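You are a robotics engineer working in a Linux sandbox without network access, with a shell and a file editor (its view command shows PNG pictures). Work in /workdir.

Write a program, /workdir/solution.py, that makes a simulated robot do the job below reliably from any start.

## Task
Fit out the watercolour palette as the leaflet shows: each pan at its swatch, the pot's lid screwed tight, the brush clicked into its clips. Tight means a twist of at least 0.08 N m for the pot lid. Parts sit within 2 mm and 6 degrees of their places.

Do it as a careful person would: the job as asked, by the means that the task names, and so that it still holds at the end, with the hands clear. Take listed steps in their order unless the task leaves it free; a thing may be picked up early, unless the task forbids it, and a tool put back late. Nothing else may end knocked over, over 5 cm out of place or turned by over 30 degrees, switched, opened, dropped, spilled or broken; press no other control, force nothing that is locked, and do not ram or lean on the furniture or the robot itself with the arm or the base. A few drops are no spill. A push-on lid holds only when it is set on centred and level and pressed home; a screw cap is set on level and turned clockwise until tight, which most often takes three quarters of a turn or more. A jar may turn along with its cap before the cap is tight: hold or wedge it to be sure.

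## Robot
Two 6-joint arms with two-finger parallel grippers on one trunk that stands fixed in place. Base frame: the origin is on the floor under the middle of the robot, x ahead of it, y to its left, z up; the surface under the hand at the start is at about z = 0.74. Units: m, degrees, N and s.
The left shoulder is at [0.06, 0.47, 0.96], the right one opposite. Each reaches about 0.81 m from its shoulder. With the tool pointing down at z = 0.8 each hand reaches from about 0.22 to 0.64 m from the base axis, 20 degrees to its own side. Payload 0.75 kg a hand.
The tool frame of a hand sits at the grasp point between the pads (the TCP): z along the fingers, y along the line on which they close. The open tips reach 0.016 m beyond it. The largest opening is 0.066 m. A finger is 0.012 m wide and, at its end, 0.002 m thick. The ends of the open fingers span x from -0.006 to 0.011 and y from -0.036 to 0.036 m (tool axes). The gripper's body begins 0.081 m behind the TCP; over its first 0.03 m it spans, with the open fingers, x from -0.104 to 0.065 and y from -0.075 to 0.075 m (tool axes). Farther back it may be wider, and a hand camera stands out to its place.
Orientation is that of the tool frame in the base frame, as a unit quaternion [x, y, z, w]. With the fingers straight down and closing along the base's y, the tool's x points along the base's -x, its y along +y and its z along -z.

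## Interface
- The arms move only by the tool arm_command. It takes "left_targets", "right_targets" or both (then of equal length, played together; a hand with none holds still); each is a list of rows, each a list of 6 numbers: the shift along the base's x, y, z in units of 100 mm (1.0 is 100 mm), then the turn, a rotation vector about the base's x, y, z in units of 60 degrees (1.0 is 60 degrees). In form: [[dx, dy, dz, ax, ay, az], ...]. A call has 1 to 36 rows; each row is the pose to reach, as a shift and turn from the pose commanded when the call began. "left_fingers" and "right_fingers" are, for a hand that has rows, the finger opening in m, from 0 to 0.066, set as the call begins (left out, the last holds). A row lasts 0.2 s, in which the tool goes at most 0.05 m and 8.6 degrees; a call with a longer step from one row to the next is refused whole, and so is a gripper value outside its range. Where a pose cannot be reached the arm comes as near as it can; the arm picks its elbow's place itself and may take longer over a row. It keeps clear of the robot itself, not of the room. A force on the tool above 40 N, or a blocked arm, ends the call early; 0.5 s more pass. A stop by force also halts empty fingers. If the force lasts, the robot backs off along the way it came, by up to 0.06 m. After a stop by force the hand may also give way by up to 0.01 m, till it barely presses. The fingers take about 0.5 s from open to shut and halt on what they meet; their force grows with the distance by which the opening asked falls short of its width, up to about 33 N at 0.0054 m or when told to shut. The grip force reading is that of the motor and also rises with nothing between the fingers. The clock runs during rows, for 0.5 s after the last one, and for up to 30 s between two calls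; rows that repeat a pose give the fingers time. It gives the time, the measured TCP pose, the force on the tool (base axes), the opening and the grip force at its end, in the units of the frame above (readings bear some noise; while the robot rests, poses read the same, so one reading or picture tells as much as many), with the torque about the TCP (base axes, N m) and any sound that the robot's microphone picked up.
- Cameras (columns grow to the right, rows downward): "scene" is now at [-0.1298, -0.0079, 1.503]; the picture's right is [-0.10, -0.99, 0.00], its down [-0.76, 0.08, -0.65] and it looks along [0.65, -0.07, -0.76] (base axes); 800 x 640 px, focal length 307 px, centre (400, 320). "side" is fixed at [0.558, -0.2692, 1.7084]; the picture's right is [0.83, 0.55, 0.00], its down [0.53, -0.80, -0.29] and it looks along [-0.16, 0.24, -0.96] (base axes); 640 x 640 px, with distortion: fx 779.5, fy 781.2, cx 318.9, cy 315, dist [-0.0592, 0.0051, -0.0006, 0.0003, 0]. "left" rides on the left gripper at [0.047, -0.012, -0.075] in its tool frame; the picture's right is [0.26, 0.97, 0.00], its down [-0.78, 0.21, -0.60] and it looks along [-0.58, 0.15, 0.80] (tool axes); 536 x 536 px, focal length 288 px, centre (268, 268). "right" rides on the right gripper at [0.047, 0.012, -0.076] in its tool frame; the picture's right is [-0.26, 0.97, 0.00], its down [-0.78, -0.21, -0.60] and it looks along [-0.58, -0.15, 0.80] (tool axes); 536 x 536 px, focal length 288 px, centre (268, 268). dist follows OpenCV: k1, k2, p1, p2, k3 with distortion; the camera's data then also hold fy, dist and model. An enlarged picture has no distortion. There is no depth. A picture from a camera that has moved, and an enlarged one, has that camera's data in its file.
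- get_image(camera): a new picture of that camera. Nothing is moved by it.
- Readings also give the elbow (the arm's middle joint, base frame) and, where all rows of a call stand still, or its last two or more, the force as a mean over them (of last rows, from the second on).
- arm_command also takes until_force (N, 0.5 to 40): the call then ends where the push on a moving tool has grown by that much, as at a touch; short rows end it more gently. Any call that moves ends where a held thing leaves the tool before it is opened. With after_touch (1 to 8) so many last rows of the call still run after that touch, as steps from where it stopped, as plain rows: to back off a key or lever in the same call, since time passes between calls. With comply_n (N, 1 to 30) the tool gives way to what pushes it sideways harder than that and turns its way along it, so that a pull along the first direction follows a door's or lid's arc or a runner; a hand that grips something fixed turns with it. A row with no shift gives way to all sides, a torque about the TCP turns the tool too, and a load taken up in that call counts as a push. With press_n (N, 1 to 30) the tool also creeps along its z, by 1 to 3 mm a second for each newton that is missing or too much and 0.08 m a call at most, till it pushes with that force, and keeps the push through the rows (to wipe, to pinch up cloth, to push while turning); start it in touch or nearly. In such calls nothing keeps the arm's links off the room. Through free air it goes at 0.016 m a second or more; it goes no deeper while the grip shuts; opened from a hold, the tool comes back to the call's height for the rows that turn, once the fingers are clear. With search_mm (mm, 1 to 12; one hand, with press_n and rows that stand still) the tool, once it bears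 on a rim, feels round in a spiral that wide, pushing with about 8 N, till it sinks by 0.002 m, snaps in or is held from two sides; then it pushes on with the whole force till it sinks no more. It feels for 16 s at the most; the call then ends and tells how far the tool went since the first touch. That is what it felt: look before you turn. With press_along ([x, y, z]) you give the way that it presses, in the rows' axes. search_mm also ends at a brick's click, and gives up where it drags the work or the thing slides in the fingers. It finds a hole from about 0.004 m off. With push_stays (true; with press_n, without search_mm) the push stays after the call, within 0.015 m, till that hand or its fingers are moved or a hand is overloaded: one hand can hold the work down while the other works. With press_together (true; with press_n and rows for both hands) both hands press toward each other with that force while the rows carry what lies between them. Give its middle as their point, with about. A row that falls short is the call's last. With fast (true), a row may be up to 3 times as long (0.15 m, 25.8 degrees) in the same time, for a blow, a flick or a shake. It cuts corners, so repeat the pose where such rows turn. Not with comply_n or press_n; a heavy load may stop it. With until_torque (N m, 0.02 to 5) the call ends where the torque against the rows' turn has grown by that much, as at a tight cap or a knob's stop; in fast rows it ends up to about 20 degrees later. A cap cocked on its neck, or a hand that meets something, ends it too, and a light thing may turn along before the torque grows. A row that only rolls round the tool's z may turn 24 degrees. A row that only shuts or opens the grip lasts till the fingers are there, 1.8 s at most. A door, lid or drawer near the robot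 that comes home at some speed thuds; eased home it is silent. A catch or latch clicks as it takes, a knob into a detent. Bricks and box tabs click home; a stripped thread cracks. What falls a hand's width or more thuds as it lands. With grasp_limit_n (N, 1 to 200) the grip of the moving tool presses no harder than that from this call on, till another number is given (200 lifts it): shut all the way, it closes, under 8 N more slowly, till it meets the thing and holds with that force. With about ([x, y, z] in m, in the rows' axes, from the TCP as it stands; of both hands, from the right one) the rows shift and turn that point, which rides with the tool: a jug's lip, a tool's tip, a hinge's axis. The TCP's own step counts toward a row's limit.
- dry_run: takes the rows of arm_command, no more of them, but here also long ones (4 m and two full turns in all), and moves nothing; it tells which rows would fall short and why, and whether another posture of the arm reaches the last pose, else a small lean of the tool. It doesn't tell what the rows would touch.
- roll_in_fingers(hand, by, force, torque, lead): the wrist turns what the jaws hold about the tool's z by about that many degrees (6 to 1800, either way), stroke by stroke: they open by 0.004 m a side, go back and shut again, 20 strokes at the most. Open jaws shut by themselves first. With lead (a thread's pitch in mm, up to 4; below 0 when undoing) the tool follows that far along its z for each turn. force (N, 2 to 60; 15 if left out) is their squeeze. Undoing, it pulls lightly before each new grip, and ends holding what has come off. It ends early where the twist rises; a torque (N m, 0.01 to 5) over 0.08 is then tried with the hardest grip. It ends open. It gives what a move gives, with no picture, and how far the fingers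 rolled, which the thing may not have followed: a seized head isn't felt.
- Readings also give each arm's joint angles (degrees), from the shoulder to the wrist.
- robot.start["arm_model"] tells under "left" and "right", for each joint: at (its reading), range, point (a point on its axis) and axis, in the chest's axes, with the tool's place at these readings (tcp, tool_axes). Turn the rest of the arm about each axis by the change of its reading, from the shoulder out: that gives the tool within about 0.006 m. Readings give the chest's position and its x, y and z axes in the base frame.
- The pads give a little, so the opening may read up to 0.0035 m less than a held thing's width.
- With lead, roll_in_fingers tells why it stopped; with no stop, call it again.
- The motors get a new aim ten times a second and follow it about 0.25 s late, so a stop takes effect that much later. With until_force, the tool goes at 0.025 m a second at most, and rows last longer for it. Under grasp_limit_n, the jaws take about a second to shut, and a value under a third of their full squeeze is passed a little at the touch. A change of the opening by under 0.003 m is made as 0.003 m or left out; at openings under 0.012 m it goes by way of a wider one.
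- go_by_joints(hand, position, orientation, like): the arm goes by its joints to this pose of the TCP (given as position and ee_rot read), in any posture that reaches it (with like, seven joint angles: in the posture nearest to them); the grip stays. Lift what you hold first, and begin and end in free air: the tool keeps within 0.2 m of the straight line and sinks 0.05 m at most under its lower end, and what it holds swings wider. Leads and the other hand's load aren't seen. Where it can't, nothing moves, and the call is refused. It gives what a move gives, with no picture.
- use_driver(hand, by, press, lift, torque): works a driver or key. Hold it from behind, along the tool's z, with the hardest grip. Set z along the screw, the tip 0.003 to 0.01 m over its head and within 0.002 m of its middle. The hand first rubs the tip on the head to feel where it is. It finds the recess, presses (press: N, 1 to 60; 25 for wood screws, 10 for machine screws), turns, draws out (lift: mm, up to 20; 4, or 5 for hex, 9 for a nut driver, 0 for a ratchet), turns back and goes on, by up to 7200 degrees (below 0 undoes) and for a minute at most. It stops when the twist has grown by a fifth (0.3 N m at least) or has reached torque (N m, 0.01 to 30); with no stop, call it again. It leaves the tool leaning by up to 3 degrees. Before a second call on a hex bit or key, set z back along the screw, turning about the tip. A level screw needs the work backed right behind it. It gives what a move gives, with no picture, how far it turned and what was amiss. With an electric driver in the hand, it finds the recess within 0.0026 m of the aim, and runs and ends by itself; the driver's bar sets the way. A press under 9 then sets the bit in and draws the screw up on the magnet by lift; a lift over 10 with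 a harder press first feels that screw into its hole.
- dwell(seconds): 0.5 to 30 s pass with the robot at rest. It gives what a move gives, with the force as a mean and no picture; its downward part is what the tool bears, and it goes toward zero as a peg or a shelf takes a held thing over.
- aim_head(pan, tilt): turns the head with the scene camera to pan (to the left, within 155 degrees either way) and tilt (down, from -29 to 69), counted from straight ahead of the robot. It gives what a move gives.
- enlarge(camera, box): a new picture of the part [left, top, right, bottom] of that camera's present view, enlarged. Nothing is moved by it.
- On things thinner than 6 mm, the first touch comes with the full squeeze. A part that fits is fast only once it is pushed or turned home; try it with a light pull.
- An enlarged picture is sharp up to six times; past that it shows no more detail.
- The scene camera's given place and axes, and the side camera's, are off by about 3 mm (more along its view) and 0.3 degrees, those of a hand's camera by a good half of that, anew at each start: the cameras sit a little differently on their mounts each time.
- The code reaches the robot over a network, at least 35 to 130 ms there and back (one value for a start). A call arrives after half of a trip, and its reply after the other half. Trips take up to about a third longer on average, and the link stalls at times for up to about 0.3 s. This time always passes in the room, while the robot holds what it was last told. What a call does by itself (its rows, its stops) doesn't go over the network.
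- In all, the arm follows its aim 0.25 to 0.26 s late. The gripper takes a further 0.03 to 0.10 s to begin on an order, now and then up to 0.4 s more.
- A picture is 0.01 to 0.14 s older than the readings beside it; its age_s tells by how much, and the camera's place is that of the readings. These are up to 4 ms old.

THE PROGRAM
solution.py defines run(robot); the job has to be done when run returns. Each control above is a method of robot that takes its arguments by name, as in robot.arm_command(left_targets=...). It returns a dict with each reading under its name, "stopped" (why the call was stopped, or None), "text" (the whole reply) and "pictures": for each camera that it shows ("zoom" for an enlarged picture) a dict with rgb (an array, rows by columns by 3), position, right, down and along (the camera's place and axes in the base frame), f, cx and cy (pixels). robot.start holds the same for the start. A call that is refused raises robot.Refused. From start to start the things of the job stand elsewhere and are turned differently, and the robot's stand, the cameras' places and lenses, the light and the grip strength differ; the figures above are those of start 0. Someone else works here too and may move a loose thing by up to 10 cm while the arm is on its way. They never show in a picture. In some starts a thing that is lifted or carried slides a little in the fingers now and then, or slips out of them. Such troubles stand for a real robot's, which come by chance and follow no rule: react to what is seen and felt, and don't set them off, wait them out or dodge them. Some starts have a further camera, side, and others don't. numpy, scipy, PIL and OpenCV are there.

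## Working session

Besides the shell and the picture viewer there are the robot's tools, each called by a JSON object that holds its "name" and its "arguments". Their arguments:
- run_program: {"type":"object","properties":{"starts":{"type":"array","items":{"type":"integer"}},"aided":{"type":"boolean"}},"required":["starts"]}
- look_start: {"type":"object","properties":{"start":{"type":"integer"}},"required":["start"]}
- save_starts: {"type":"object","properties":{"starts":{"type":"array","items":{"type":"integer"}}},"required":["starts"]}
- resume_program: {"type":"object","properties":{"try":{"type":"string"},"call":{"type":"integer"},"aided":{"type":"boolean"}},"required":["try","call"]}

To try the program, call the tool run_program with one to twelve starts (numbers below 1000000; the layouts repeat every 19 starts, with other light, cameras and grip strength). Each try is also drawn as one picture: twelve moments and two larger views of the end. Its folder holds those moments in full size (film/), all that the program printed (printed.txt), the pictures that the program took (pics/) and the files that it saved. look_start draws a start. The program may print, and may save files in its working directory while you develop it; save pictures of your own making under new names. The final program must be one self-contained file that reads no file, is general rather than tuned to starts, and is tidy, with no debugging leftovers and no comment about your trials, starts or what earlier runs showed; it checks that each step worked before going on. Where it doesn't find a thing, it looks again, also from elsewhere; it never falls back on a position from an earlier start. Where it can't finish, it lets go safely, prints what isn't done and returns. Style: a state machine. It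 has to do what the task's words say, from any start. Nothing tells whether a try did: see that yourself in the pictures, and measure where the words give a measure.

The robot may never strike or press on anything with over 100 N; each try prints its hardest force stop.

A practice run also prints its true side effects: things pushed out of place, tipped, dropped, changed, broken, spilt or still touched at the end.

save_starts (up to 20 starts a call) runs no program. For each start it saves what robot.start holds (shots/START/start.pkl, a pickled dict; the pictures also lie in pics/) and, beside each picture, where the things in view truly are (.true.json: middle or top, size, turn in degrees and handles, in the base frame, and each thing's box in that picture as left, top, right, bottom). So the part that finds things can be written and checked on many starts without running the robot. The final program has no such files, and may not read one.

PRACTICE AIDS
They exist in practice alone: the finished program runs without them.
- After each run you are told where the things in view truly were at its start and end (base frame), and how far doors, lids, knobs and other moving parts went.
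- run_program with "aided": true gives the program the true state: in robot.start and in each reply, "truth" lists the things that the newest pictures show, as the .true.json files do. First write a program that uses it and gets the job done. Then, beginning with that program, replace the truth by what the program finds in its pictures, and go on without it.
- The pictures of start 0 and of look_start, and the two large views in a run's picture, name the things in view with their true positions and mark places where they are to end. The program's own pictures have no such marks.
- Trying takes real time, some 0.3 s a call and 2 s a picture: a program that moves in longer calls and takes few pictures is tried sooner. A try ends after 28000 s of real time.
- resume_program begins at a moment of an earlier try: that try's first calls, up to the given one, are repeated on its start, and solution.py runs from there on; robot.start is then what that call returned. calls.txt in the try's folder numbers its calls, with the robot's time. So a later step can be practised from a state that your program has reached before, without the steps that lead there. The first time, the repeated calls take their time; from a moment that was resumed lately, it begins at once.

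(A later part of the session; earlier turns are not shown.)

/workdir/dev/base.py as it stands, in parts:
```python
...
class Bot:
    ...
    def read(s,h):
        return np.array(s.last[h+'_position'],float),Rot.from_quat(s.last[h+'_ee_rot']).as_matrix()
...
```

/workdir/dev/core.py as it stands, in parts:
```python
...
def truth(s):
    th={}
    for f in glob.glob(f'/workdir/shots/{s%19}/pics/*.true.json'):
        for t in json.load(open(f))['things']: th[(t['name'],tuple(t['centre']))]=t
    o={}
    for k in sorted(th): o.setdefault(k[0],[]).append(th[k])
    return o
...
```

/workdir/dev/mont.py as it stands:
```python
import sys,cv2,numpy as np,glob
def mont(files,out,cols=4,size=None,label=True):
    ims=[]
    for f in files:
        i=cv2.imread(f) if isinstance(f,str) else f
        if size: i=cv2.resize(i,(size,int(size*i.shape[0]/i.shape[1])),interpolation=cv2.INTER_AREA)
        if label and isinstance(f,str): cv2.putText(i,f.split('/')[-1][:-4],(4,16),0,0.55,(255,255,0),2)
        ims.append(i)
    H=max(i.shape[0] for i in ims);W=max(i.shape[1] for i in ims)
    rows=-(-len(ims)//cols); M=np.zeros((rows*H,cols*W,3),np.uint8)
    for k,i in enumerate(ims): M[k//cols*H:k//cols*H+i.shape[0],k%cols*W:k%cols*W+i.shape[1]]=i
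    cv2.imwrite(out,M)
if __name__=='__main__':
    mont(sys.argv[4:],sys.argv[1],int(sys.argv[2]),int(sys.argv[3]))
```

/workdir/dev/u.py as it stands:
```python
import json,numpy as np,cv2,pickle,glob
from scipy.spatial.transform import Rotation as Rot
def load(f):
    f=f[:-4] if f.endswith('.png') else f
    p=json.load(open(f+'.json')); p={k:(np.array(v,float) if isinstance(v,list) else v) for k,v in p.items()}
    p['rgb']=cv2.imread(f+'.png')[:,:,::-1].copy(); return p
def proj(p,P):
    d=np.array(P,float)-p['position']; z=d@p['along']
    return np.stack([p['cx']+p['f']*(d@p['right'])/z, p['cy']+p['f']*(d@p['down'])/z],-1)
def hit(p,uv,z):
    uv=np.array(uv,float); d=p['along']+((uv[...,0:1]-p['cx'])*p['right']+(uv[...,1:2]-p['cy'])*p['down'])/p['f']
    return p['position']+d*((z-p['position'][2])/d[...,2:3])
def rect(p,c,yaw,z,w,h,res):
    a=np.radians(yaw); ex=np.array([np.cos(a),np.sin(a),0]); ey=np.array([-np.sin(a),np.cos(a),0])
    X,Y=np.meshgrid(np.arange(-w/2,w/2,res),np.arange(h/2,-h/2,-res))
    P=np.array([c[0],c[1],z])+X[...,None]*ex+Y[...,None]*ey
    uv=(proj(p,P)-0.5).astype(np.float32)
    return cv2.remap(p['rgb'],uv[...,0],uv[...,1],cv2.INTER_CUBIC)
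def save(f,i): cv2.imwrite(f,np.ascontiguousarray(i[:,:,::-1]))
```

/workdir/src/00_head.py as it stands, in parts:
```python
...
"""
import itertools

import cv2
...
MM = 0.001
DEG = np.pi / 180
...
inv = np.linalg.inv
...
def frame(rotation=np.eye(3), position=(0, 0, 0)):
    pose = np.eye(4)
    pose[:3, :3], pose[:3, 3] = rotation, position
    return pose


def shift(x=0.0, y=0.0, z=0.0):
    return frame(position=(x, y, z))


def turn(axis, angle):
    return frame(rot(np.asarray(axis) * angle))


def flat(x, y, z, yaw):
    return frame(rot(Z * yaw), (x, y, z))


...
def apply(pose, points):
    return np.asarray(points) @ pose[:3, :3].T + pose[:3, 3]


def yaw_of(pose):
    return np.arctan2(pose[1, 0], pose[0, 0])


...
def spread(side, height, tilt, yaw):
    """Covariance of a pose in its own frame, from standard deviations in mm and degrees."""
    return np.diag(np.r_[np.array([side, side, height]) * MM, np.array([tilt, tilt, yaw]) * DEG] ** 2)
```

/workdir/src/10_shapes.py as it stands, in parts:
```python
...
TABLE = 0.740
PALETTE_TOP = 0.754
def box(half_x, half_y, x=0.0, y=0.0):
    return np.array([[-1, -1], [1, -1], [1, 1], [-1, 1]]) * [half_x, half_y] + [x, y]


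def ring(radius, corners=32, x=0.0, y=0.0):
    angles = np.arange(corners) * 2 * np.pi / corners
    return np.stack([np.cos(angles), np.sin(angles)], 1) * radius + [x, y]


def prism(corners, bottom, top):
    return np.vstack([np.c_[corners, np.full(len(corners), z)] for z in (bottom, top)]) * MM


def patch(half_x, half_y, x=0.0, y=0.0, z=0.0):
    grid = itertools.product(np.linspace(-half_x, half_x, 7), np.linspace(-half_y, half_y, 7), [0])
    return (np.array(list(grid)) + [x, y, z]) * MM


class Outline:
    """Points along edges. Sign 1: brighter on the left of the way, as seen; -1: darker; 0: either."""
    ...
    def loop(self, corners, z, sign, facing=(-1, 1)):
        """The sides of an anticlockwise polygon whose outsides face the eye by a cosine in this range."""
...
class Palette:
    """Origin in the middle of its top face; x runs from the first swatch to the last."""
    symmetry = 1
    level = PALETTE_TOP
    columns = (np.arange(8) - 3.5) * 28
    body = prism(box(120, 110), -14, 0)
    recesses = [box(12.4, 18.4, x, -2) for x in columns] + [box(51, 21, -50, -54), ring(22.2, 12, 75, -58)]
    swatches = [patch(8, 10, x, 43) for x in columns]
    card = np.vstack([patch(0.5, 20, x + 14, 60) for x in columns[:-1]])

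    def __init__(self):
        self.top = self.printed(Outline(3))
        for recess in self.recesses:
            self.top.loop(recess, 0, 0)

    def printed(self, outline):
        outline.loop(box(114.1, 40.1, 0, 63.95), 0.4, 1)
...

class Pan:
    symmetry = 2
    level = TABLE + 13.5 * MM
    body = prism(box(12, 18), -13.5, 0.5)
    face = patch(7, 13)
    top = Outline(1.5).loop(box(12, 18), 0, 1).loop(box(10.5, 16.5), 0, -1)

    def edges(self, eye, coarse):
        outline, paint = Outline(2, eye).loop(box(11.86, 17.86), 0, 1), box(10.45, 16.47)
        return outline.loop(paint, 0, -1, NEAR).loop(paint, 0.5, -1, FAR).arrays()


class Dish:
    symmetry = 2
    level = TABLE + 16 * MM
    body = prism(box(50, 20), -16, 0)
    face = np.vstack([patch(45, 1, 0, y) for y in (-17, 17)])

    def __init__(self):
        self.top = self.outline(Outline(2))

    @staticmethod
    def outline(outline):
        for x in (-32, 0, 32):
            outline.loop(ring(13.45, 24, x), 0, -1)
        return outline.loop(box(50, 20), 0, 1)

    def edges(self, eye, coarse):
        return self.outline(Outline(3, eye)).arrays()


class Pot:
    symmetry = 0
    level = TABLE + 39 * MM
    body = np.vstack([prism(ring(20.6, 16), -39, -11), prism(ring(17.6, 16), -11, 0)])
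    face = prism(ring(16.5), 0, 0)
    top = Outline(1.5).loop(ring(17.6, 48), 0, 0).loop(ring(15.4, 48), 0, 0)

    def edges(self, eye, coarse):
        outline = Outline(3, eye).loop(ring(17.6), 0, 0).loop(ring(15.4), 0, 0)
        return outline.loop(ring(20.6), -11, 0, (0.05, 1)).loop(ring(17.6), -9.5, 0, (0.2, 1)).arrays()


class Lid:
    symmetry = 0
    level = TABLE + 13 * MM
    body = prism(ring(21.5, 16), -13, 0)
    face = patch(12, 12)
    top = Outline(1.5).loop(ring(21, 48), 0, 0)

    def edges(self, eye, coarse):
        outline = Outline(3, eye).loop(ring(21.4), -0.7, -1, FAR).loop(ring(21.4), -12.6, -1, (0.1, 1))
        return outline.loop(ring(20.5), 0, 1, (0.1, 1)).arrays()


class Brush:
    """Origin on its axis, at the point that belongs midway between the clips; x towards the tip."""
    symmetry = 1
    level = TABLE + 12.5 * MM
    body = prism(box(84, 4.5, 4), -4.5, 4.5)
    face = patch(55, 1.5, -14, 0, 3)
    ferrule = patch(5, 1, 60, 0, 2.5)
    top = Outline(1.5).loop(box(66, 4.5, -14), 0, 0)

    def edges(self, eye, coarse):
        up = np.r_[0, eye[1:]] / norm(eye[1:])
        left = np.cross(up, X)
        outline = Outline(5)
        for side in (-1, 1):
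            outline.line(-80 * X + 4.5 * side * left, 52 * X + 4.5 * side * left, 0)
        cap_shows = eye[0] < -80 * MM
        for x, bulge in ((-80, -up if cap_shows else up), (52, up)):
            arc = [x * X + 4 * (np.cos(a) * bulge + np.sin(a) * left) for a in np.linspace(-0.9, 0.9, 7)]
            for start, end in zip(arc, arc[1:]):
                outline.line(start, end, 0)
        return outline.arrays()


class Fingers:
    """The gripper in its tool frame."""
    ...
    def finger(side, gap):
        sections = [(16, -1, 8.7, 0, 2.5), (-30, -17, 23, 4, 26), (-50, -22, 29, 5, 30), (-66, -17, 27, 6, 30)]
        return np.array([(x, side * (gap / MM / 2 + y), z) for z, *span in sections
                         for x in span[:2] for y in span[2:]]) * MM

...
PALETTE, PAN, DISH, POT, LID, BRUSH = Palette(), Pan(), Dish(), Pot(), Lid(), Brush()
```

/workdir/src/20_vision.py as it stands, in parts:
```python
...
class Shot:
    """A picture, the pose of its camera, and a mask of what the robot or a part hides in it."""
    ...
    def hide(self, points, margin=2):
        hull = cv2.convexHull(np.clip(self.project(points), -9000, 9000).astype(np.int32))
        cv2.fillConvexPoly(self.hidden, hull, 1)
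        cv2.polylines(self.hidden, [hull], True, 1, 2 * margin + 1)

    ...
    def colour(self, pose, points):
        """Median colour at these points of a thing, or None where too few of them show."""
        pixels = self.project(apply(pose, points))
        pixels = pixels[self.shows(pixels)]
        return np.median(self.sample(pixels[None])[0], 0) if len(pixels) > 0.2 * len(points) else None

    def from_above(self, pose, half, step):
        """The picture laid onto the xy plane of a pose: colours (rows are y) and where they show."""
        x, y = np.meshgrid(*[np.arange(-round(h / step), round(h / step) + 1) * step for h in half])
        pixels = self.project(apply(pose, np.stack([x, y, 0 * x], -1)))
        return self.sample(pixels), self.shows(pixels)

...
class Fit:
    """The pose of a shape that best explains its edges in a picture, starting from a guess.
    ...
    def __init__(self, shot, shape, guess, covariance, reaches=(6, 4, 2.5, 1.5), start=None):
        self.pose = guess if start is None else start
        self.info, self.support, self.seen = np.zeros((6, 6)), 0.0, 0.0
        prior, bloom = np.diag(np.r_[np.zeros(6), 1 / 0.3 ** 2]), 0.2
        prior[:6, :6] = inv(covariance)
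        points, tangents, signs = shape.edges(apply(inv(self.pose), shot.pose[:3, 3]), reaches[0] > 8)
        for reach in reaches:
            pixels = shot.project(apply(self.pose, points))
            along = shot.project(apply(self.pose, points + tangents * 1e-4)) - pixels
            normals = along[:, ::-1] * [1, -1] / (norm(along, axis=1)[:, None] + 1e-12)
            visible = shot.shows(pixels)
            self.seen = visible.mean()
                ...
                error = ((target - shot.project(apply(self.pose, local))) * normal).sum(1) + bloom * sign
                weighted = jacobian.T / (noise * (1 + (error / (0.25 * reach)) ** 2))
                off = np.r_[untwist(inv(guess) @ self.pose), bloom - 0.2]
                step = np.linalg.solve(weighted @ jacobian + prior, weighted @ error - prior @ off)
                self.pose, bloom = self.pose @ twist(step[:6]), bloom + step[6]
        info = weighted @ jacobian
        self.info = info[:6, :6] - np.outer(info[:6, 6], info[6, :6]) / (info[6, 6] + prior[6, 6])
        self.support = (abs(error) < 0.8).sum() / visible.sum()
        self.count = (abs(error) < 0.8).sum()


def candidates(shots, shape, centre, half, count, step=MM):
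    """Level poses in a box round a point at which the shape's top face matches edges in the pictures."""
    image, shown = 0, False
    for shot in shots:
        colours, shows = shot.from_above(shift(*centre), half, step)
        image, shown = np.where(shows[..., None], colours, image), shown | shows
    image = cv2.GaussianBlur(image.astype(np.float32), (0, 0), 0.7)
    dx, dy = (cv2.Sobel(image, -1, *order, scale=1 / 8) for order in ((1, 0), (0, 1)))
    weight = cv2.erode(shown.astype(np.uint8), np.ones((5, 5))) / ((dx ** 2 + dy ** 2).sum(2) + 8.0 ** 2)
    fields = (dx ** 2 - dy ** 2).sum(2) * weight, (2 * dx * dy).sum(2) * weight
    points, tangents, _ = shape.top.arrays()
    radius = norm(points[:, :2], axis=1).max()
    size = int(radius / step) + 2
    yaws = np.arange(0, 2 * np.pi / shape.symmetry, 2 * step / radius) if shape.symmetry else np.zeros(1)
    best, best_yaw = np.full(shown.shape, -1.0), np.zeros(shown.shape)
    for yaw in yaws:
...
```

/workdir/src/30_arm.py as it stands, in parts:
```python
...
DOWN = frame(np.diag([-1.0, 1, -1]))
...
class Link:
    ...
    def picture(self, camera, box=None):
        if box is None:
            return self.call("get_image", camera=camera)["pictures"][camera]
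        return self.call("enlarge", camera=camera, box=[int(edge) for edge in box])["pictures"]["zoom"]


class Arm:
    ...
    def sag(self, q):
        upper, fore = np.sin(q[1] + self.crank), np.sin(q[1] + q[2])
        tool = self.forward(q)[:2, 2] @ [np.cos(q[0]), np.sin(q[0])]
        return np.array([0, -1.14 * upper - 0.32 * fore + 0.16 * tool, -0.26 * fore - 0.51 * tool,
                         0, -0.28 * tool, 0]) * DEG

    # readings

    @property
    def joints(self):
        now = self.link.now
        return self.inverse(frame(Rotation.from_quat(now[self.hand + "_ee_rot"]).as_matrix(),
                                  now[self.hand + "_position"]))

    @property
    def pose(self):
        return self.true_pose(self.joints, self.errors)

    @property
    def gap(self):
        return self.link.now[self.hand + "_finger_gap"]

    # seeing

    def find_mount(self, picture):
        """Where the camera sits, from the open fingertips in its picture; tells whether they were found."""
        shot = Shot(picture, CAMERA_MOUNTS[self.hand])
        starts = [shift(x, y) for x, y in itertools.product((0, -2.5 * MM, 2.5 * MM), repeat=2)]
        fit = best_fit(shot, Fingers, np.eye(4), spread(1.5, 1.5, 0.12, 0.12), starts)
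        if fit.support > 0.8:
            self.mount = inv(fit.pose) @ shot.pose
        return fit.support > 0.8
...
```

View /workdir/v/a.png

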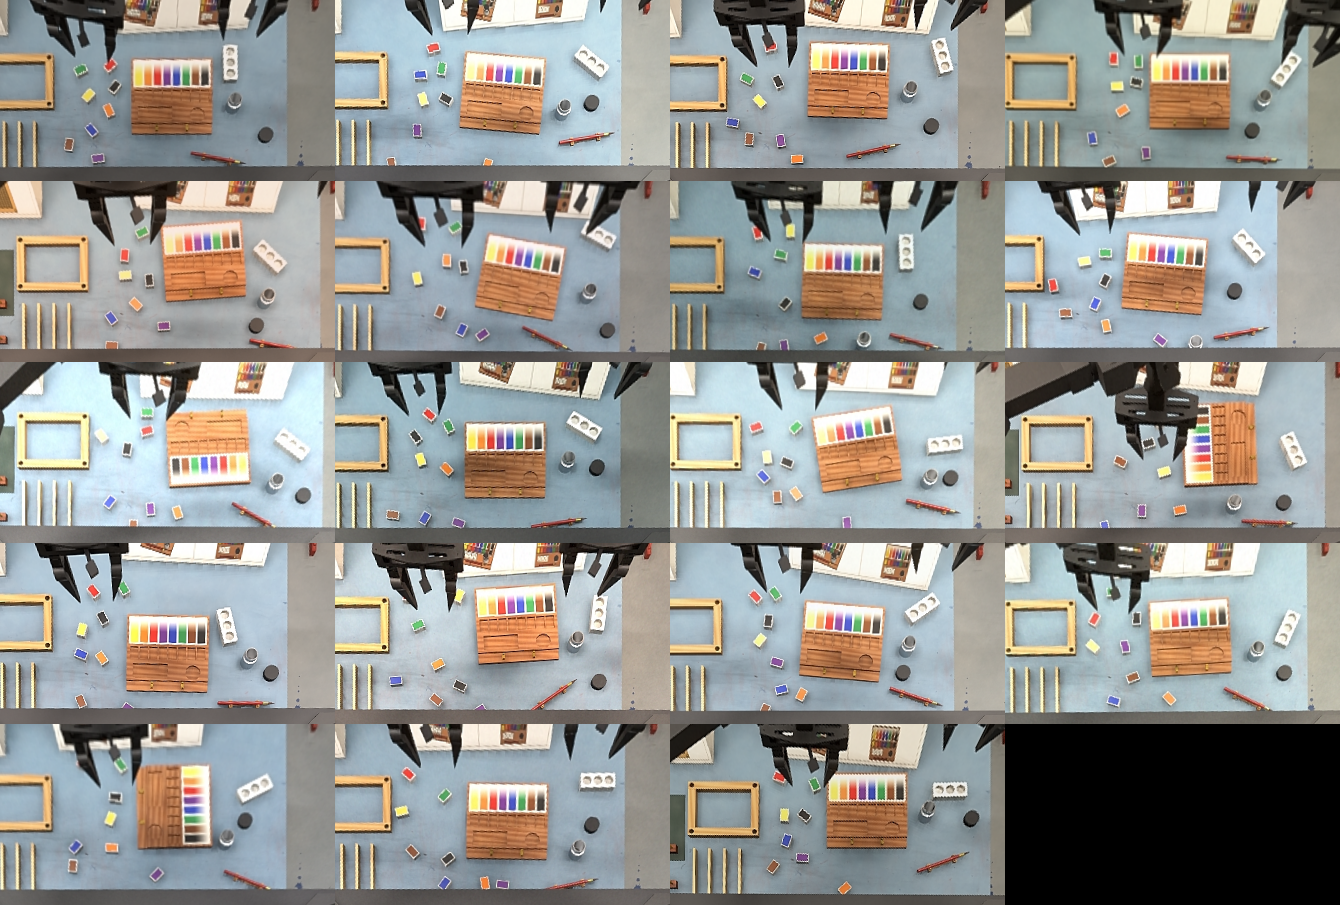

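```bash
cd /workdir; python3 - <<'E'
import re
p='src/20_vision.py';s=open(p).read()
s=s.replace('''        self.info, self.support, self.seen = np.zeros((6, 6)), 0.0, 0.0
''','''        self.info, self.support, self.seen = np.zeros((6, 6)), 0.0, 0.0
''')
s=s.replace('''        self.count = (abs(error) < 0.8).sum()

''','''
    @property
    def score(self):
        return self.support * np.sqrt(self.seen)


def best_fit(shot, shape, guess, covariance, starts, reaches=(8, 5, 3, 2, 1.5)):
    """The best of the fits from several starting poses; a near perfect one ends the search."""
    fits = []
    for start in starts:
        fits.append(Fit(shot, shape, guess, covariance, reaches, start))
        if fits[-1].support > 0.93:
            return fits[-1]
    return max(fits, key=lambda fit: fit.score)

''')
s=s.replace('''def candidates(shots, shape, centre, half, count, step=MM):
    """Level poses in a box round a point at which the shape's top face matches edges in the pictures."""
    image, shown = 0, False
    for shot in shots:
        colours, shows = shot.from_above(shift(*centre), half, step)
        image, shown = np.where(shows[..., None], colours, image), shown | shows
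    image = cv2.GaussianBlur(image.astype(np.float32), (0, 0), 0.7)
''','''def matches(shot, shape, centre, half, count):
    """Level poses in a box round a point at which the shape's top face matches edges in the picture."""
    step = 2 * MM if shape is PALETTE else MM
    image, shown = shot.from_above(shift(*centre), half, step)
    image = cv2.GaussianBlur(image, (0, 0), 0.7)
''')
s=s.rstrip('\n')+'''


def brush_matches(shot, centre, half):
    """Level poses at which the brush would cover a long red streak, one of their ends meeting."""
    image, shown = shot.from_above(shift(*centre), half, MM)
    red, green, blue = cv2.GaussianBlur(image, (0, 0), 1).transpose(2, 0, 1)
    mask = (shown & (red - green > 0.22 * red + 5 + np.maximum(green - blue, 0))).astype(np.uint8)
    count, labels = cv2.connectedComponents(cv2.morphologyEx(mask, cv2.MORPH_CLOSE, np.ones((5, 5))))
    poses = []
    for label in 1 + np.flatnonzero(np.bincount(labels.ravel())[1:] > 150):
        cells = (np.argwhere(labels == label) - np.array(shown.shape) // 2)[:, ::-1] * MM + centre[:2]
        middle = cells.mean(0)
        length, width = np.linalg.svd(cells - middle, full_matrices=False)[2]
        if np.ptp(cells @ length) > 45 * MM and np.std(cells @ width) < 4 * MM:
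            for way in (length, -length):
                along = (cells - middle) @ way
                for x in (along.max() - 52 * MM, along.min() + 80 * MM):
                    poses.append(flat(*(middle + x * way), centre[2], np.arctan2(way[1], way[0])))
    return poses


def looks_right(shot, shape, pose):
    """Whether a thing whose edges fit also has the shape's colours."""
    face = shot.colour(pose, shape.face)
    if face is None:
        return False
    white = np.percentile(shot.rgb[::4, ::4].mean(2), 98)
    if shape is BRUSH:
        ferrule = shot.colour(pose, BRUSH.ferrule)
        return face[0] > 1.2 * face[1] and (ferrule is None or ferrule[1] - ferrule[2] > 0.15 * ferrule[0])
    if shape is LID:
        return face.mean() < 0.55 * white and np.ptp(face) < 0.15 * white
    return shape not in (DISH, POT) or face.min() > 0.5 * white


def search(shot, shape, centre, half, count):
    """Fits of the things of this shape that lie in a box round a point, the best first."""
    centre = np.asarray(centre)
    guesses = brush_matches(shot, centre, half) if shape is BRUSH else matches(shot, shape, centre, half, count)
    fits = [Fit(shot, shape, guess, spread(3, 1, 0.5, 4), (5, 3, 2, 1.5, 1.5)) for guess in guesses]
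    kept = []
    for fit in sorted(fits, key=lambda fit: -fit.score):
        alone = all(norm(fit.pose[:2, 3] - other.pose[:2, 3]) > 15 * MM for other in kept)
        if alone and fit.support > 0.68 and fit.seen > 0.4 and looks_right(shot, shape, fit.pose):
            kept.append(fit)
    return kept
'''
open(p,'w').write(s)
p='src/10_shapes.py';s=open(p).read()
s=s.replace('''    card = np.vstack([patch(0.5, 20, x + 14, 60) for x in columns[:-1]])''','''    face = np.vstack([patch(0.5, 20, x + 14, 60) for x in columns[:-1]])''')
s=s.replace('''    top = Outline(1.5).loop(box(66, 4.5, -14), 0, 0)
''','')
open(p,'w').write(s)
E
cd dev; cat >> core.py <<'E'
def survey_shot(r):
    a,b=[load(f) for f in sorted(glob.glob(r+'/pics/*zoom.png'))[:2]]
    a['rgb']=np.hstack([a['rgb'],b['rgb']]);sh=Shot(a);sh.hide(prism(box(100,700,80),740,835));return sh
E
cat > t12.py <<'E'
from core import *
runs=sorted(glob.glob('../runs/00[45]_*'))
for r in runs:
    s=int(r.split('start')[1]);tr=truth(s);sh=survey_shot(r)
    print('==',r,np.percentile(sh.rgb[::4, ::4].mean(2), 98))
    for name,shape,n in [('watercolour palette',PALETTE,2),('paint pan',PAN,14),('mixing dish',DISH,2),('water pot',POT,4),('pot lid',LID,4),('travel brush',BRUSH,3)]:
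        t=time.time();out=[];F=search(sh,shape,[.43,-.05,shape.level],(.25,.46),n)
        for f in F:
            tt=min(tr[name],key=lambda t:norm(t['centre'][:2]-f.pose[:2,3]));d=(f.pose[:2,3]-tt['centre'][:2])*1000
            out.append(f"{f.support:.2f}/{f.seen:.1f}"+(f"({d[0]:.0f},{d[1]:.0f},{(np.degrees(yaw_of(f.pose))-tt['yaw']+180)%360-180 if shape.symmetry==1 else 0:.0f})" if norm(d)<18 else 'x'))
            if shape in (DISH,POT,LID,BRUSH): out.append(str(sh.colour(f.pose,shape.face).astype(int)))
        if shape is PAN: out=[len(F),min(f.support for f in F),sum('x' in o for o in out)]
        print(name[-5:],f'{time.time()-t:.1f}s',*out,end=' | ')
        if shape is PALETTE: P=F[0].pose
        if shape is PAN: pans=F
    w=sh.colour(P,PALETTE.face);print('\n white',w)
    if s in(0,8):
        print(' sw',*[(sh.colour(P,k)/w) for k in PALETTE.swatches]);print(' pan',*[sh.colour(f.pose,PAN.face)/w for f in pans])
E
python3 t12.py
```

```text
== ../runs/004_start0 184.0
lette 3.3s 0.99/1.0(3,-0,0) 0.71/1.0x | t pan 1.6s 8 1.0 0 |  dish 2.5s 1.00/1.0(5,1,0) [227 217 203] | r pot 0.2s 0.99/1.0(5,-0,0) [123 120 115] | t lid 0.2s 0.82/1.0(5,-1,0) [42 39 37] | brush 0.1s 0.82/1.0(4,4,-0) [129  46  41] | 
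 white [229.94 218.87 200.04]
 sw [0.99 0.88 0.23] [0.96 0.52 0.19] [0.85 0.22 0.2 ] [0.44 0.25 0.59] [0.23 0.29 0.74] [0.25 0.57 0.34] [0.5  0.31 0.21] [0.21 0.21 0.21]
 pan [0.97 0.84 0.21] [0.94 0.51 0.19] [0.82 0.22 0.19] [0.45 0.3  0.22] [0.25 0.56 0.34] [0.24 0.3  0.71] [0.43 0.29 0.56] [0.2  0.2  0.21]
== ../runs/004_start11 233.33333
lette 3.0s 1.00/1.0(4,-0,-0) 0.72/1.0x | t pan 1.4s 7 1.0 0 |  dish 2.1s 1.00/1.0(5,0,0) [254 254 247] | r pot 0.1s 1.00/1.0(4,-0,0) [179 170 160] | t lid 0.1s 0.82/1.0(4,-0,0) [59 54 50] | brush 0.1s 0.90/1.0(4,3,0) [162  58  50] | 
 white [254.95 254.65 247.59]
== ../runs/004_start8 254.66667
lette 2.8s 0.98/1.0(6,-4,-0) | t pan 1.5s 7 1.0 0 |  dish 2.5s 0.91/1.0(6,-7,0) [254 254 254] | r pot 0.2s 0.98/1.0(6,-5,0) [201 198 194] | t lid 0.1s 0.86/1.0(5,-6,0) [83 80 77] | brush 0.1s 0.85/1.0(9,-1,-1) [195  86  78] | 
 white [254.58 254.68 254.56]
 sw [1.   1.   0.51] [1.   0.73 0.38] [1.   0.34 0.3 ] [0.63 0.37 0.73] [0.35 0.42 0.92] [0.38 0.78 0.46] [0.72 0.45 0.31] [0.34 0.33 0.31]
 pan [1.   0.32 0.28] [1.   1.   0.53] [1.   0.7  0.36] [0.37 0.44 0.9 ] [0.63 0.39 0.72] [0.36 0.75 0.43] [0.33 0.32 0.3 ]
== ../runs/005_start1 239.0
lette 3.1s 1.00/1.0(5,2,0) 0.68/1.0x | t pan 1.6s 6 1.0 0 |  dish 2.6s 0.98/1.0(7,-0,0) [249 252 245] | r pot 0.2s 0.98/1.0(6,1,0) [184 182 176] | t lid 0.2s 0.89/1.0(5,1,0) [76 74 71] | brush 0.1s 0.89/1.0(4,5,-0) [149  65  59] | 
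 white [250.28 252.5  245.55]
== ../runs/005_start13 243.33333
lette 3.2s 1.00/1.0(1,0,0) 0.73/1.0x | t pan 1.5s 7 1.0 0 |  dish 2.3s 1.00/1.0(1,-0,0) [254 254 254] | r pot 0.2s 0.99/1.0(1,-0,0) [178 163 150] | t lid 0.1s 0.84/1.0(1,-0,0) [63 56 52] | brush 0.2s 0.82/1.0x [205 120  76] 0.81/1.0x [202 120  75] 0.76/0.8x [186  64  58] 0.76/0.8(-1,2,-0) [186  65  58] | 
 white [254.56 254.3  254.26]
== ../runs/005_start16 216.0
lette 2.7s 0.91/1.0(8,3,0) | t pan 1.4s 8 1.0 0 |  dish 2.3s 1.00/1.0(11,2,0) [254 253 244] | r pot 0.1s 1.00/1.0(9,1,0) [149 147 146] | t lid 0.1s 0.84/1.0(10,2,0) [59 57 56] | brush 0.1s 0.84/1.0(9,5,0) [147  64  62] | 
 white [255.   253.71 239.84]
== ../runs/005_start3 199.33333
lette 2.6s 1.00/1.0(-2,-1,-0) | t pan 1.4s 7 1.0 0 |  dish 2.5s 1.00/1.0(-5,-0,0) [250 247 222] | r pot 0.2s 0.99/1.0(-3,0,0) [142 140 126] | t lid 0.2s 0.91/1.0(-3,1,0) [64 62 54] | brush 0.1s 0.90/1.0(-2,5,-1) [143  65  54] | 
 white [250.42 245.   214.39]
== ../runs/005_start4 216.0
lette 3.1s 1.00/1.0(1,-1,0) | t pan 1.7s 7 1.0 0 |  dish 2.6s 1.00/1.0(1,-1,0) [249 234 223] | r pot 0.2s 1.00/1.0(2,-1,0) [178 159 145] | t lid 0.2s 0.89/1.0(1,-1,0) [60 51 45] | brush 0.1s 0.91/0.7(3,2,1) [173  72  61] 0.80/0.6x [127  49  40] 0.82/0.5x [126  49  39] | 
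 white [250.   234.16 221.  ]
== ../runs/005_start7 243.0
lette 2.6s 1.00/1.0(-3,-5,-0) | t pan 1.4s 8 0.9519230769230769 0 |  dish 2.3s 0.98/1.0(-1,-5,0) [254 254 254] | r pot 0.1s 1.00/0.6(-1,-4,0) [231 225 220] | t lid 0.1s 0.89/1.0(-1,-5,0) [75 72 70] | brush 0.1s 0.87/1.0(-3,-0,-0) [169  78  73] | 
 white [254.97 254.84 254.59]
```

```bash
cd /workdir; python3 - <<'E'
p='src/20_vision.py';s=open(p).read()
s=s.replace("0.22 * red + 5 + np.maximum(green - blue, 0)","0.22 * red + 5 + 2 * np.maximum(green - blue, 0)")
s=s.replace("face.mean() < 0.55 * white and np.ptp(face) < 0.15 * white","face.mean() < 0.7 * white and np.ptp(face) < 0.15 * white")
s=s.replace("face.min() > 0.5 * white","face.min() > 0.4 * white")
s=s.rstrip('\n')+'''


def paint_misfit(colour, swatch):
    """How badly a paint matches a swatch, allowing for other light and some glare."""
    terms = np.vstack([np.c_[swatch, np.ones(3)], [30, 0], [0, 0.2]])
    wanted = np.r_[colour, 30, 0]
    return norm(terms @ np.linalg.lstsq(terms, wanted, rcond=None)[0] - wanted)
'''
open(p,'w').write(s)
E
cd dev; cat > t13.py <<'E'
from core import *
runs=sorted(glob.glob('../runs/00[45]_*'))
ims=[]
for r in runs:
    sh=survey_shot(r)
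    masks=[]
    for z in (TABLE,TABLE+14*MM):
        image,shown=sh.from_above(shift(.44,-.04,z),(.28,.5),MM)
        red,green,blue=cv2.GaussianBlur(image,(0,0),1.2).transpose(2,0,1)
        b=(blue-red)/(blue+red+1);med=np.median(b[shown])
        masks.append(shown&(b<med-.07))
    m=masks[0]&masks[1]
    o=image.copy();o[m]=o[m]*.5+[127,0,127];ims.append(cv2.resize(np.rot90(o,1)[:,::-1,::-1].clip(0,255).astype(np.uint8),None,fx=.45,fy=.45,interpolation=cv2.INTER_AREA));print(med)
cv2.imwrite('../v/a.png',np.vstack([np.hstack(ims[i:i+3]) for i in range(0,9,3)]))
E
python3 t13.py
```

```text
0.08604777
0.05263307
0.09036189
0.09507428
0.042494357
0.10628091
0.0539452
0.002492431
0.08190027
```

View /workdir/v/a.png

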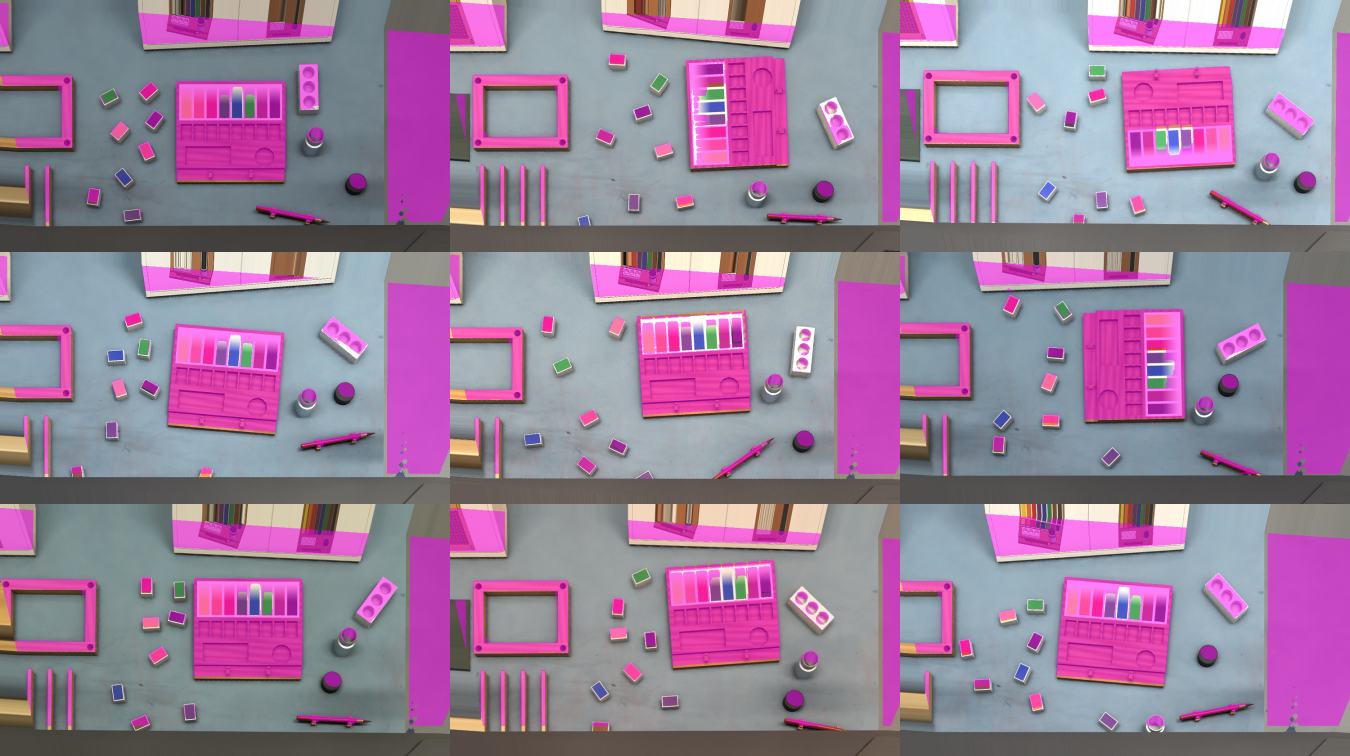

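```bash
cd /workdir; cat > src/40_bench.py <<'E'
# ---------------------------------------------------------------- the bench

BASE_PLATE = prism(box(100, 600, 80), 740, 835)


def grip(shape, lean, heading=0, back=None):
    """The tool's pose in a part's frame. A positive lean brings the hand camera over the part."""
    tool = turn(Z, (shape.heading + heading) * DEG) @ DOWN @ turn(Y, lean * DEG)
    lowest = apply(tool, Fingers.finger(1, 0))[:, 2].min()
    contact = apply(tool, [0 if shape is LID else Fingers.pad, 0, Fingers.tip - 3 * MM])
    return shift(shape.hold_x - contact[0], -contact[1], -shape.depth - lowest) @ tool


class Part:
    def __init__(self, name, shape, x, y, z, swatch=None):
        self.name, self.shape, self.swatch = name, shape, swatch
        self.seat = shift(x * MM, y * MM, z * MM)
        self.pose = None
        self.placed = False
        self.failures = 0


class Bench:
    """What is known of the table: the palette, the parts, and the height of all that is in the way."""
    MIDDLE, HALF = np.array([0.44, -0.04]), np.array([0.30, 0.52])

    def __init__(self):
        names = "yellow orange red purple blue green brown black".split()
        self.parts = [Part(f"{name} pan", PAN, x, -2, 8.5, k) for k, (name, x) in enumerate(zip(names, PALETTE.columns))]
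        self.parts += [Part("mixing dish", DISH, -50, -54, 11), Part("pot", POT, 75, -58, 34),
                       Part("lid", LID, 75, -58, 38), Part("brush", BRUSH, 0, -96, -0.5)]
        self.pot, self.lid, self.brush = self.parts[-3:]
        self.palette = None
        self.swatches = None
        self.clutter = self.unseen = self.heights = None

    def where(self, part):
        return self.palette @ part.seat if part.placed else part.pose

    def hide_parts(self, shot, but=None):
        for part in self.parts:
            if part.placed and part is not but:
                shot.hide(apply(self.where(part), part.shape.body))

    def on_palette(self, pose):
        return (abs(apply(inv(self.palette), pose[:3, 3])[:2]) < [0.115, 0.105]).all()

    # finding things

    def misfits(self, shot, pose):
        colour = shot.colour(pose, PAN.face)
        return np.array([np.inf if colour is None else paint_misfit(colour, swatch) for swatch in self.swatches])

    def lying(self, shot, shape, centre, half, count):
        """Fits of the things of this shape that lie on the table or on the palette."""
        fits = [fit for fit in search(shot, shape, (*centre, shape.level), half, count) if not self.on_palette(fit.pose)]
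        if (abs(self.palette[:2, 3] - centre) < np.add(half, 0.15)).all():
            level = shape.level + PALETTE_TOP - TABLE
            fits += [fit for fit in search(shot, shape, (*self.palette[:2, 3], level), (0.15, 0.15), 3)
                     if self.on_palette(fit.pose) and fit.support > 0.8]
        return sorted(fits, key=lambda fit: -fit.score)

    def register(self, shot, centre, half):
        """Note where the loose parts lie that a picture shows in a box round a point."""
        self.hide_parts(shot)
        loose = [part for part in self.parts if not part.placed]
        pans = [part for part in loose if part.shape is PAN]
        if pans:
            fits = self.lying(shot, PAN, centre, half, len(pans) + 6)
            misfits = np.array([self.misfits(shot, fit.pose) for fit in fits]).reshape(-1, 8)
            misfits = (misfits - misfits.min(1, keepdims=True))[:, [pan.swatch for pan in pans]]
            for row, column in zip(*linear_sum_assignment(np.minimum(misfits, 10))):
                if misfits[row, column] < 5:
                    pans[column].pose = fits[row].pose
        for part in loose[len(pans):]:
            if part.pose is None:
                fits = self.lying(shot, part.shape, centre, half, 4)
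                part.pose = fits[0].pose if fits else None
            if part.pose is not None:
                shot.hide(apply(part.pose, part.shape.body))

    # keeping clear

    def map_clutter(self, shot):
        """Take what is neither bare table nor a known thing for low clutter, or far back for the leaflet."""
        shot.hide(apply(self.palette, PALETTE.body), 4)
        for part in self.parts:
            if self.where(part) is not None:
                shot.hide(apply(self.where(part), part.shape.body), 4)
        odd = []
        for level in (PALETTE_TOP, TABLE):
            image, shown = shot.from_above(shift(*self.MIDDLE, level), self.HALF, MM)
            red, green, blue = cv2.GaussianBlur(image, (0, 0), 1.2).transpose(2, 0, 1)
            blueness = (blue - red) / (blue + red + 1)
            odd.append(shown * (np.median(blueness[shown]) - blueness))
        paper = (odd[1] > 0.04) & (green > np.median(green[shown]))
        paper[:, :self.cells([0.57, 0])[1]] = False
        behind = np.cumsum(cv2.morphologyEx(paper.astype(np.uint8), cv2.MORPH_OPEN, np.ones((9, 5))), 1) > 0
        leaflet = behind * 0.012 + np.cumsum(behind, 1) * MM / np.tan(20 * DEG)
        self.clutter = (TABLE + np.maximum(leaflet, 0.015 * (np.minimum(*odd) > 0.08))).astype(np.float32)

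    def cells(self, points):
        cells = np.rint((np.asarray(points)[..., :2] - self.MIDDLE + self.HALF) / MM).astype(int)
        cells = np.clip(cells, 0, np.rint(2 * self.HALF / MM).astype(int))
        return cells[..., 1], cells[..., 0]

    def map_heights(self, but):
        """Heights of all but one part: as they are, with a narrow margin, and with a wide one."""
        bodies = [BASE_PLATE, apply(self.palette, PALETTE.body)]
        bodies += [apply(self.where(part), part.shape.body) for part in self.parts
                   if part is not but and self.where(part) is not None]
        heights = self.clutter.copy()
        for body in sorted(bodies, key=lambda body: body[:, 2].max()):
            hull = cv2.convexHull(np.stack(self.cells(body)[::-1], 1).astype(np.int32))
            cv2.fillConvexPoly(heights, hull, float(body[:, 2].max()))
        self.heights = [heights, cv2.dilate(heights, np.ones((7, 7))), cv2.dilate(heights, np.ones((25, 25))) + 0.01]

    def overlap(self, points, margin):
        """By how many millimetres these points dip into the heights."""
        return max(0.0, (self.heights[margin][self.cells(points)] - points[:, 2]).max() / MM)

    def crowding(self, tool, gap):
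        """0 where the hand has room, growing as it comes close to things or into them."""
        tips, rest = (apply(tool, points) for points in Fingers.hull(gap))
        return (3 * max(0, self.overlap(tips, 0) - 3) + 0.4 * max(0, self.overlap(tips, 1) - 3)
                + 3 * self.overlap(rest, 0) + 0.15 * self.overlap(rest, 2))


E
python3 - <<'E'
p='/workdir/src/10_shapes.py';s=open(p).read()
s=s.replace('''class Pan:
    symmetry = 2
''','''class Shape:
    """A part, with its origin in the middle of its top face.

    It is held across its y, at hold_x, with the fingertips so deep below its origin. variants are the
    turns after which it is the same as before.
    """
    heading, hold_x = 0, 0.0
    leans = (0, 10, -10, 20, -20, 27, -27, 33, -33, 38)

    @property
    def variants(self):
        count = self.symmetry or 24
        return [turn(Z, k * 2 * np.pi / count) for k in range(count)]


class Pan(Shape):
    symmetry = 2
    size, depth, play = np.array([24, 36, 13.5]) * MM, 8 * MM, 0.4 * MM
''')
s=s.replace('''class Dish:
    symmetry = 2
''','''class Dish(Shape):
    symmetry = 2
    size, depth, play = np.array([100, 40, 16]) * MM, 10 * MM, 1 * MM
''')
s=s.replace('''class Pot:
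    symmetry = 0
''','''class Pot(Shape):
    symmetry = 0
    size, depth, play = np.array([41.2, 41.2, 39]) * MM, 24 * MM, 0.8 * MM
''')
s=s.replace('''class Lid:
    symmetry = 0
''','''class Lid(Shape):
    symmetry = 0
    size, depth, leans = np.array([43, 43, 13]) * MM, 9 * MM, (0,)
''')
s=s.replace('''class Brush:
    """Origin on its axis, at the point that belongs midway between the clips; x towards the tip."""
    symmetry = 1
''','''class Brush(Shape):
    """Origin on its axis, at the point that belongs midway between the clips; x towards the tip."""
    symmetry = 1
    size, depth, heading, hold_x = np.array([168, 9, 9]) * MM, 4 * MM, 180, 4 * MM
    variants = [turn(X, roll * DEG) for roll in (0, 10, -10, 20, -20, 30, -30, 38, -38)]
''')
s=s.replace('''    @staticmethod
    def edges(eye, coarse):
        outline = Outline(1.5)
        for side''','''    @staticmethod
    @functools.cache
    def hull(gap):
        """Points on the outside of the fingertips, and of the rest of the hand."""
        ends = np.stack([Fingers.finger(side, gap).reshape(4, 4, 3) for side in (-1, 1)], 1).reshape(4, 8, 3)
        tips = np.linspace(ends[0], ends[1], 16)[:8].reshape(-1, 4, 3)
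        rest = np.vstack([ends[1:].reshape(-1, 3), prism(box(30, 75), -110, -81), prism(box(18, 30, 47), -100, -66),
                          prism(box(22, 22, -82), -135, -92), prism(ring(45, 8), -220, -160)])
        return np.vstack([*tips, *(tips[:, :2] + tips[:, 2:]) / 2]), rest

    @staticmethod
    def edges(eye, coarse):
        outline = Outline(1.5)
        for side''')
open(p,'w').write(s)
p='/workdir/src/00_head.py';s=open(p).read()
s=s.replace("import itertools\n","import enum\nimport functools\nimport itertools\n")
open(p,'w').write(s)
p='/workdir/src/40_bench.py';s=open(p).read()
s=s.replace("def grip(shape, lean, heading=0, back=None):","def grip(shape, lean, heading=0):").replace("self.clutter = self.unseen = self.heights = None","self.clutter = self.heights = None")
open(p,'w').write(s)
E
tail -c 300 src/20_vision.py | cat -A | tail -3; tail -3 src/10_shapes.py | cat -A; tail -3 src/30_arm.py | cat -A; cat runs/006_start0/calls.txt | head -8; python3 - <<'E'
import pickle
d=pickle.load(open('/workdir/shots/0/start.pkl','rb'));print(d.keys());print(d['arm_model']['right'])
E
```

```text
    terms = np.vstack([np.c_[swatch, np.ones(3)], [30, 0], [0, 0.2]])$
    wanted = np.r_[colour, 30, 0]$
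    return norm(terms @ np.linalg.lstsq(terms, wanted, rcond=None)[0] - wanted)$
PALETTE, PAN, DISH, POT, LID, BRUSH = Palette(), Pan(), Dish(), Pot(), Lid(), Brush()$
$
$
        self.command([np.zeros(6)], opening, **options)$
$
$
1 2.6 s arm_command
2 7.3 s arm_command
3 7.4 s enlarge
4 7.5 s enlarge
5 10.9 s arm_command
6 10.9 s enlarge
7 11.0 s enlarge
8 12.9 s arm_command
dict_keys(['stopped', 'text', 'time', 'left_position', 'left_ee_rot', 'left_wrist_force', 'left_ft_torque', 'left_finger_gap', 'left_grip_force', 'left_joint angles', 'left_elbow', 'right_position', 'right_ee_rot', 'right_wrist_force', 'right_ft_torque', 'right_finger_gap', 'right_grip_force', 'right_joint angles', 'right_elbow', 'chest position', 'chest axes', 'head pan, tilt', 'pictures', 'arm_model'])
{'at': [42.51, 14.59, 0.0, 82.01, 0.1, 84.38, 42.24], 'range': [[-175.0, 175.0], [-104.0, 70.0], [0.0, 0.0], [2.0, 178.0], [-175.0, 175.0], [-105.0, 126.0], [-175.0, 175.0]], 'point': [[0.06, -0.47, -0.0481], [0.06, -0.47, 0.0], [0.06, -0.47, 0.0], [0.1582, -0.38, 0.2753], [0.3046, -0.2457, 0.2523], [0.3779, -0.1786, 0.2408], [0.3764, -0.1797, 0.1361]], 'axis': [[0.0, 0.0, 1.0], [-0.6757, 0.7371, 0.0], [0.0, 0.0, 0.0], [-0.6757, 0.7371, 0.0], [0.7323, 0.6713, -0.1149], [-0.6756, 0.7373, 0.0018], [-0.0138, -0.0103, -0.9999]], 'slides': [False, False, False, False, False, False, False], 'tcp': [0.3752, -0.1807, 0.0411], 'tool_axes': [[-0.9999, -0.0037, 0.0131], [-0.0038, 0.9999, -0.0102], [-0.013, -0.0103, -0.9999]]}
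```

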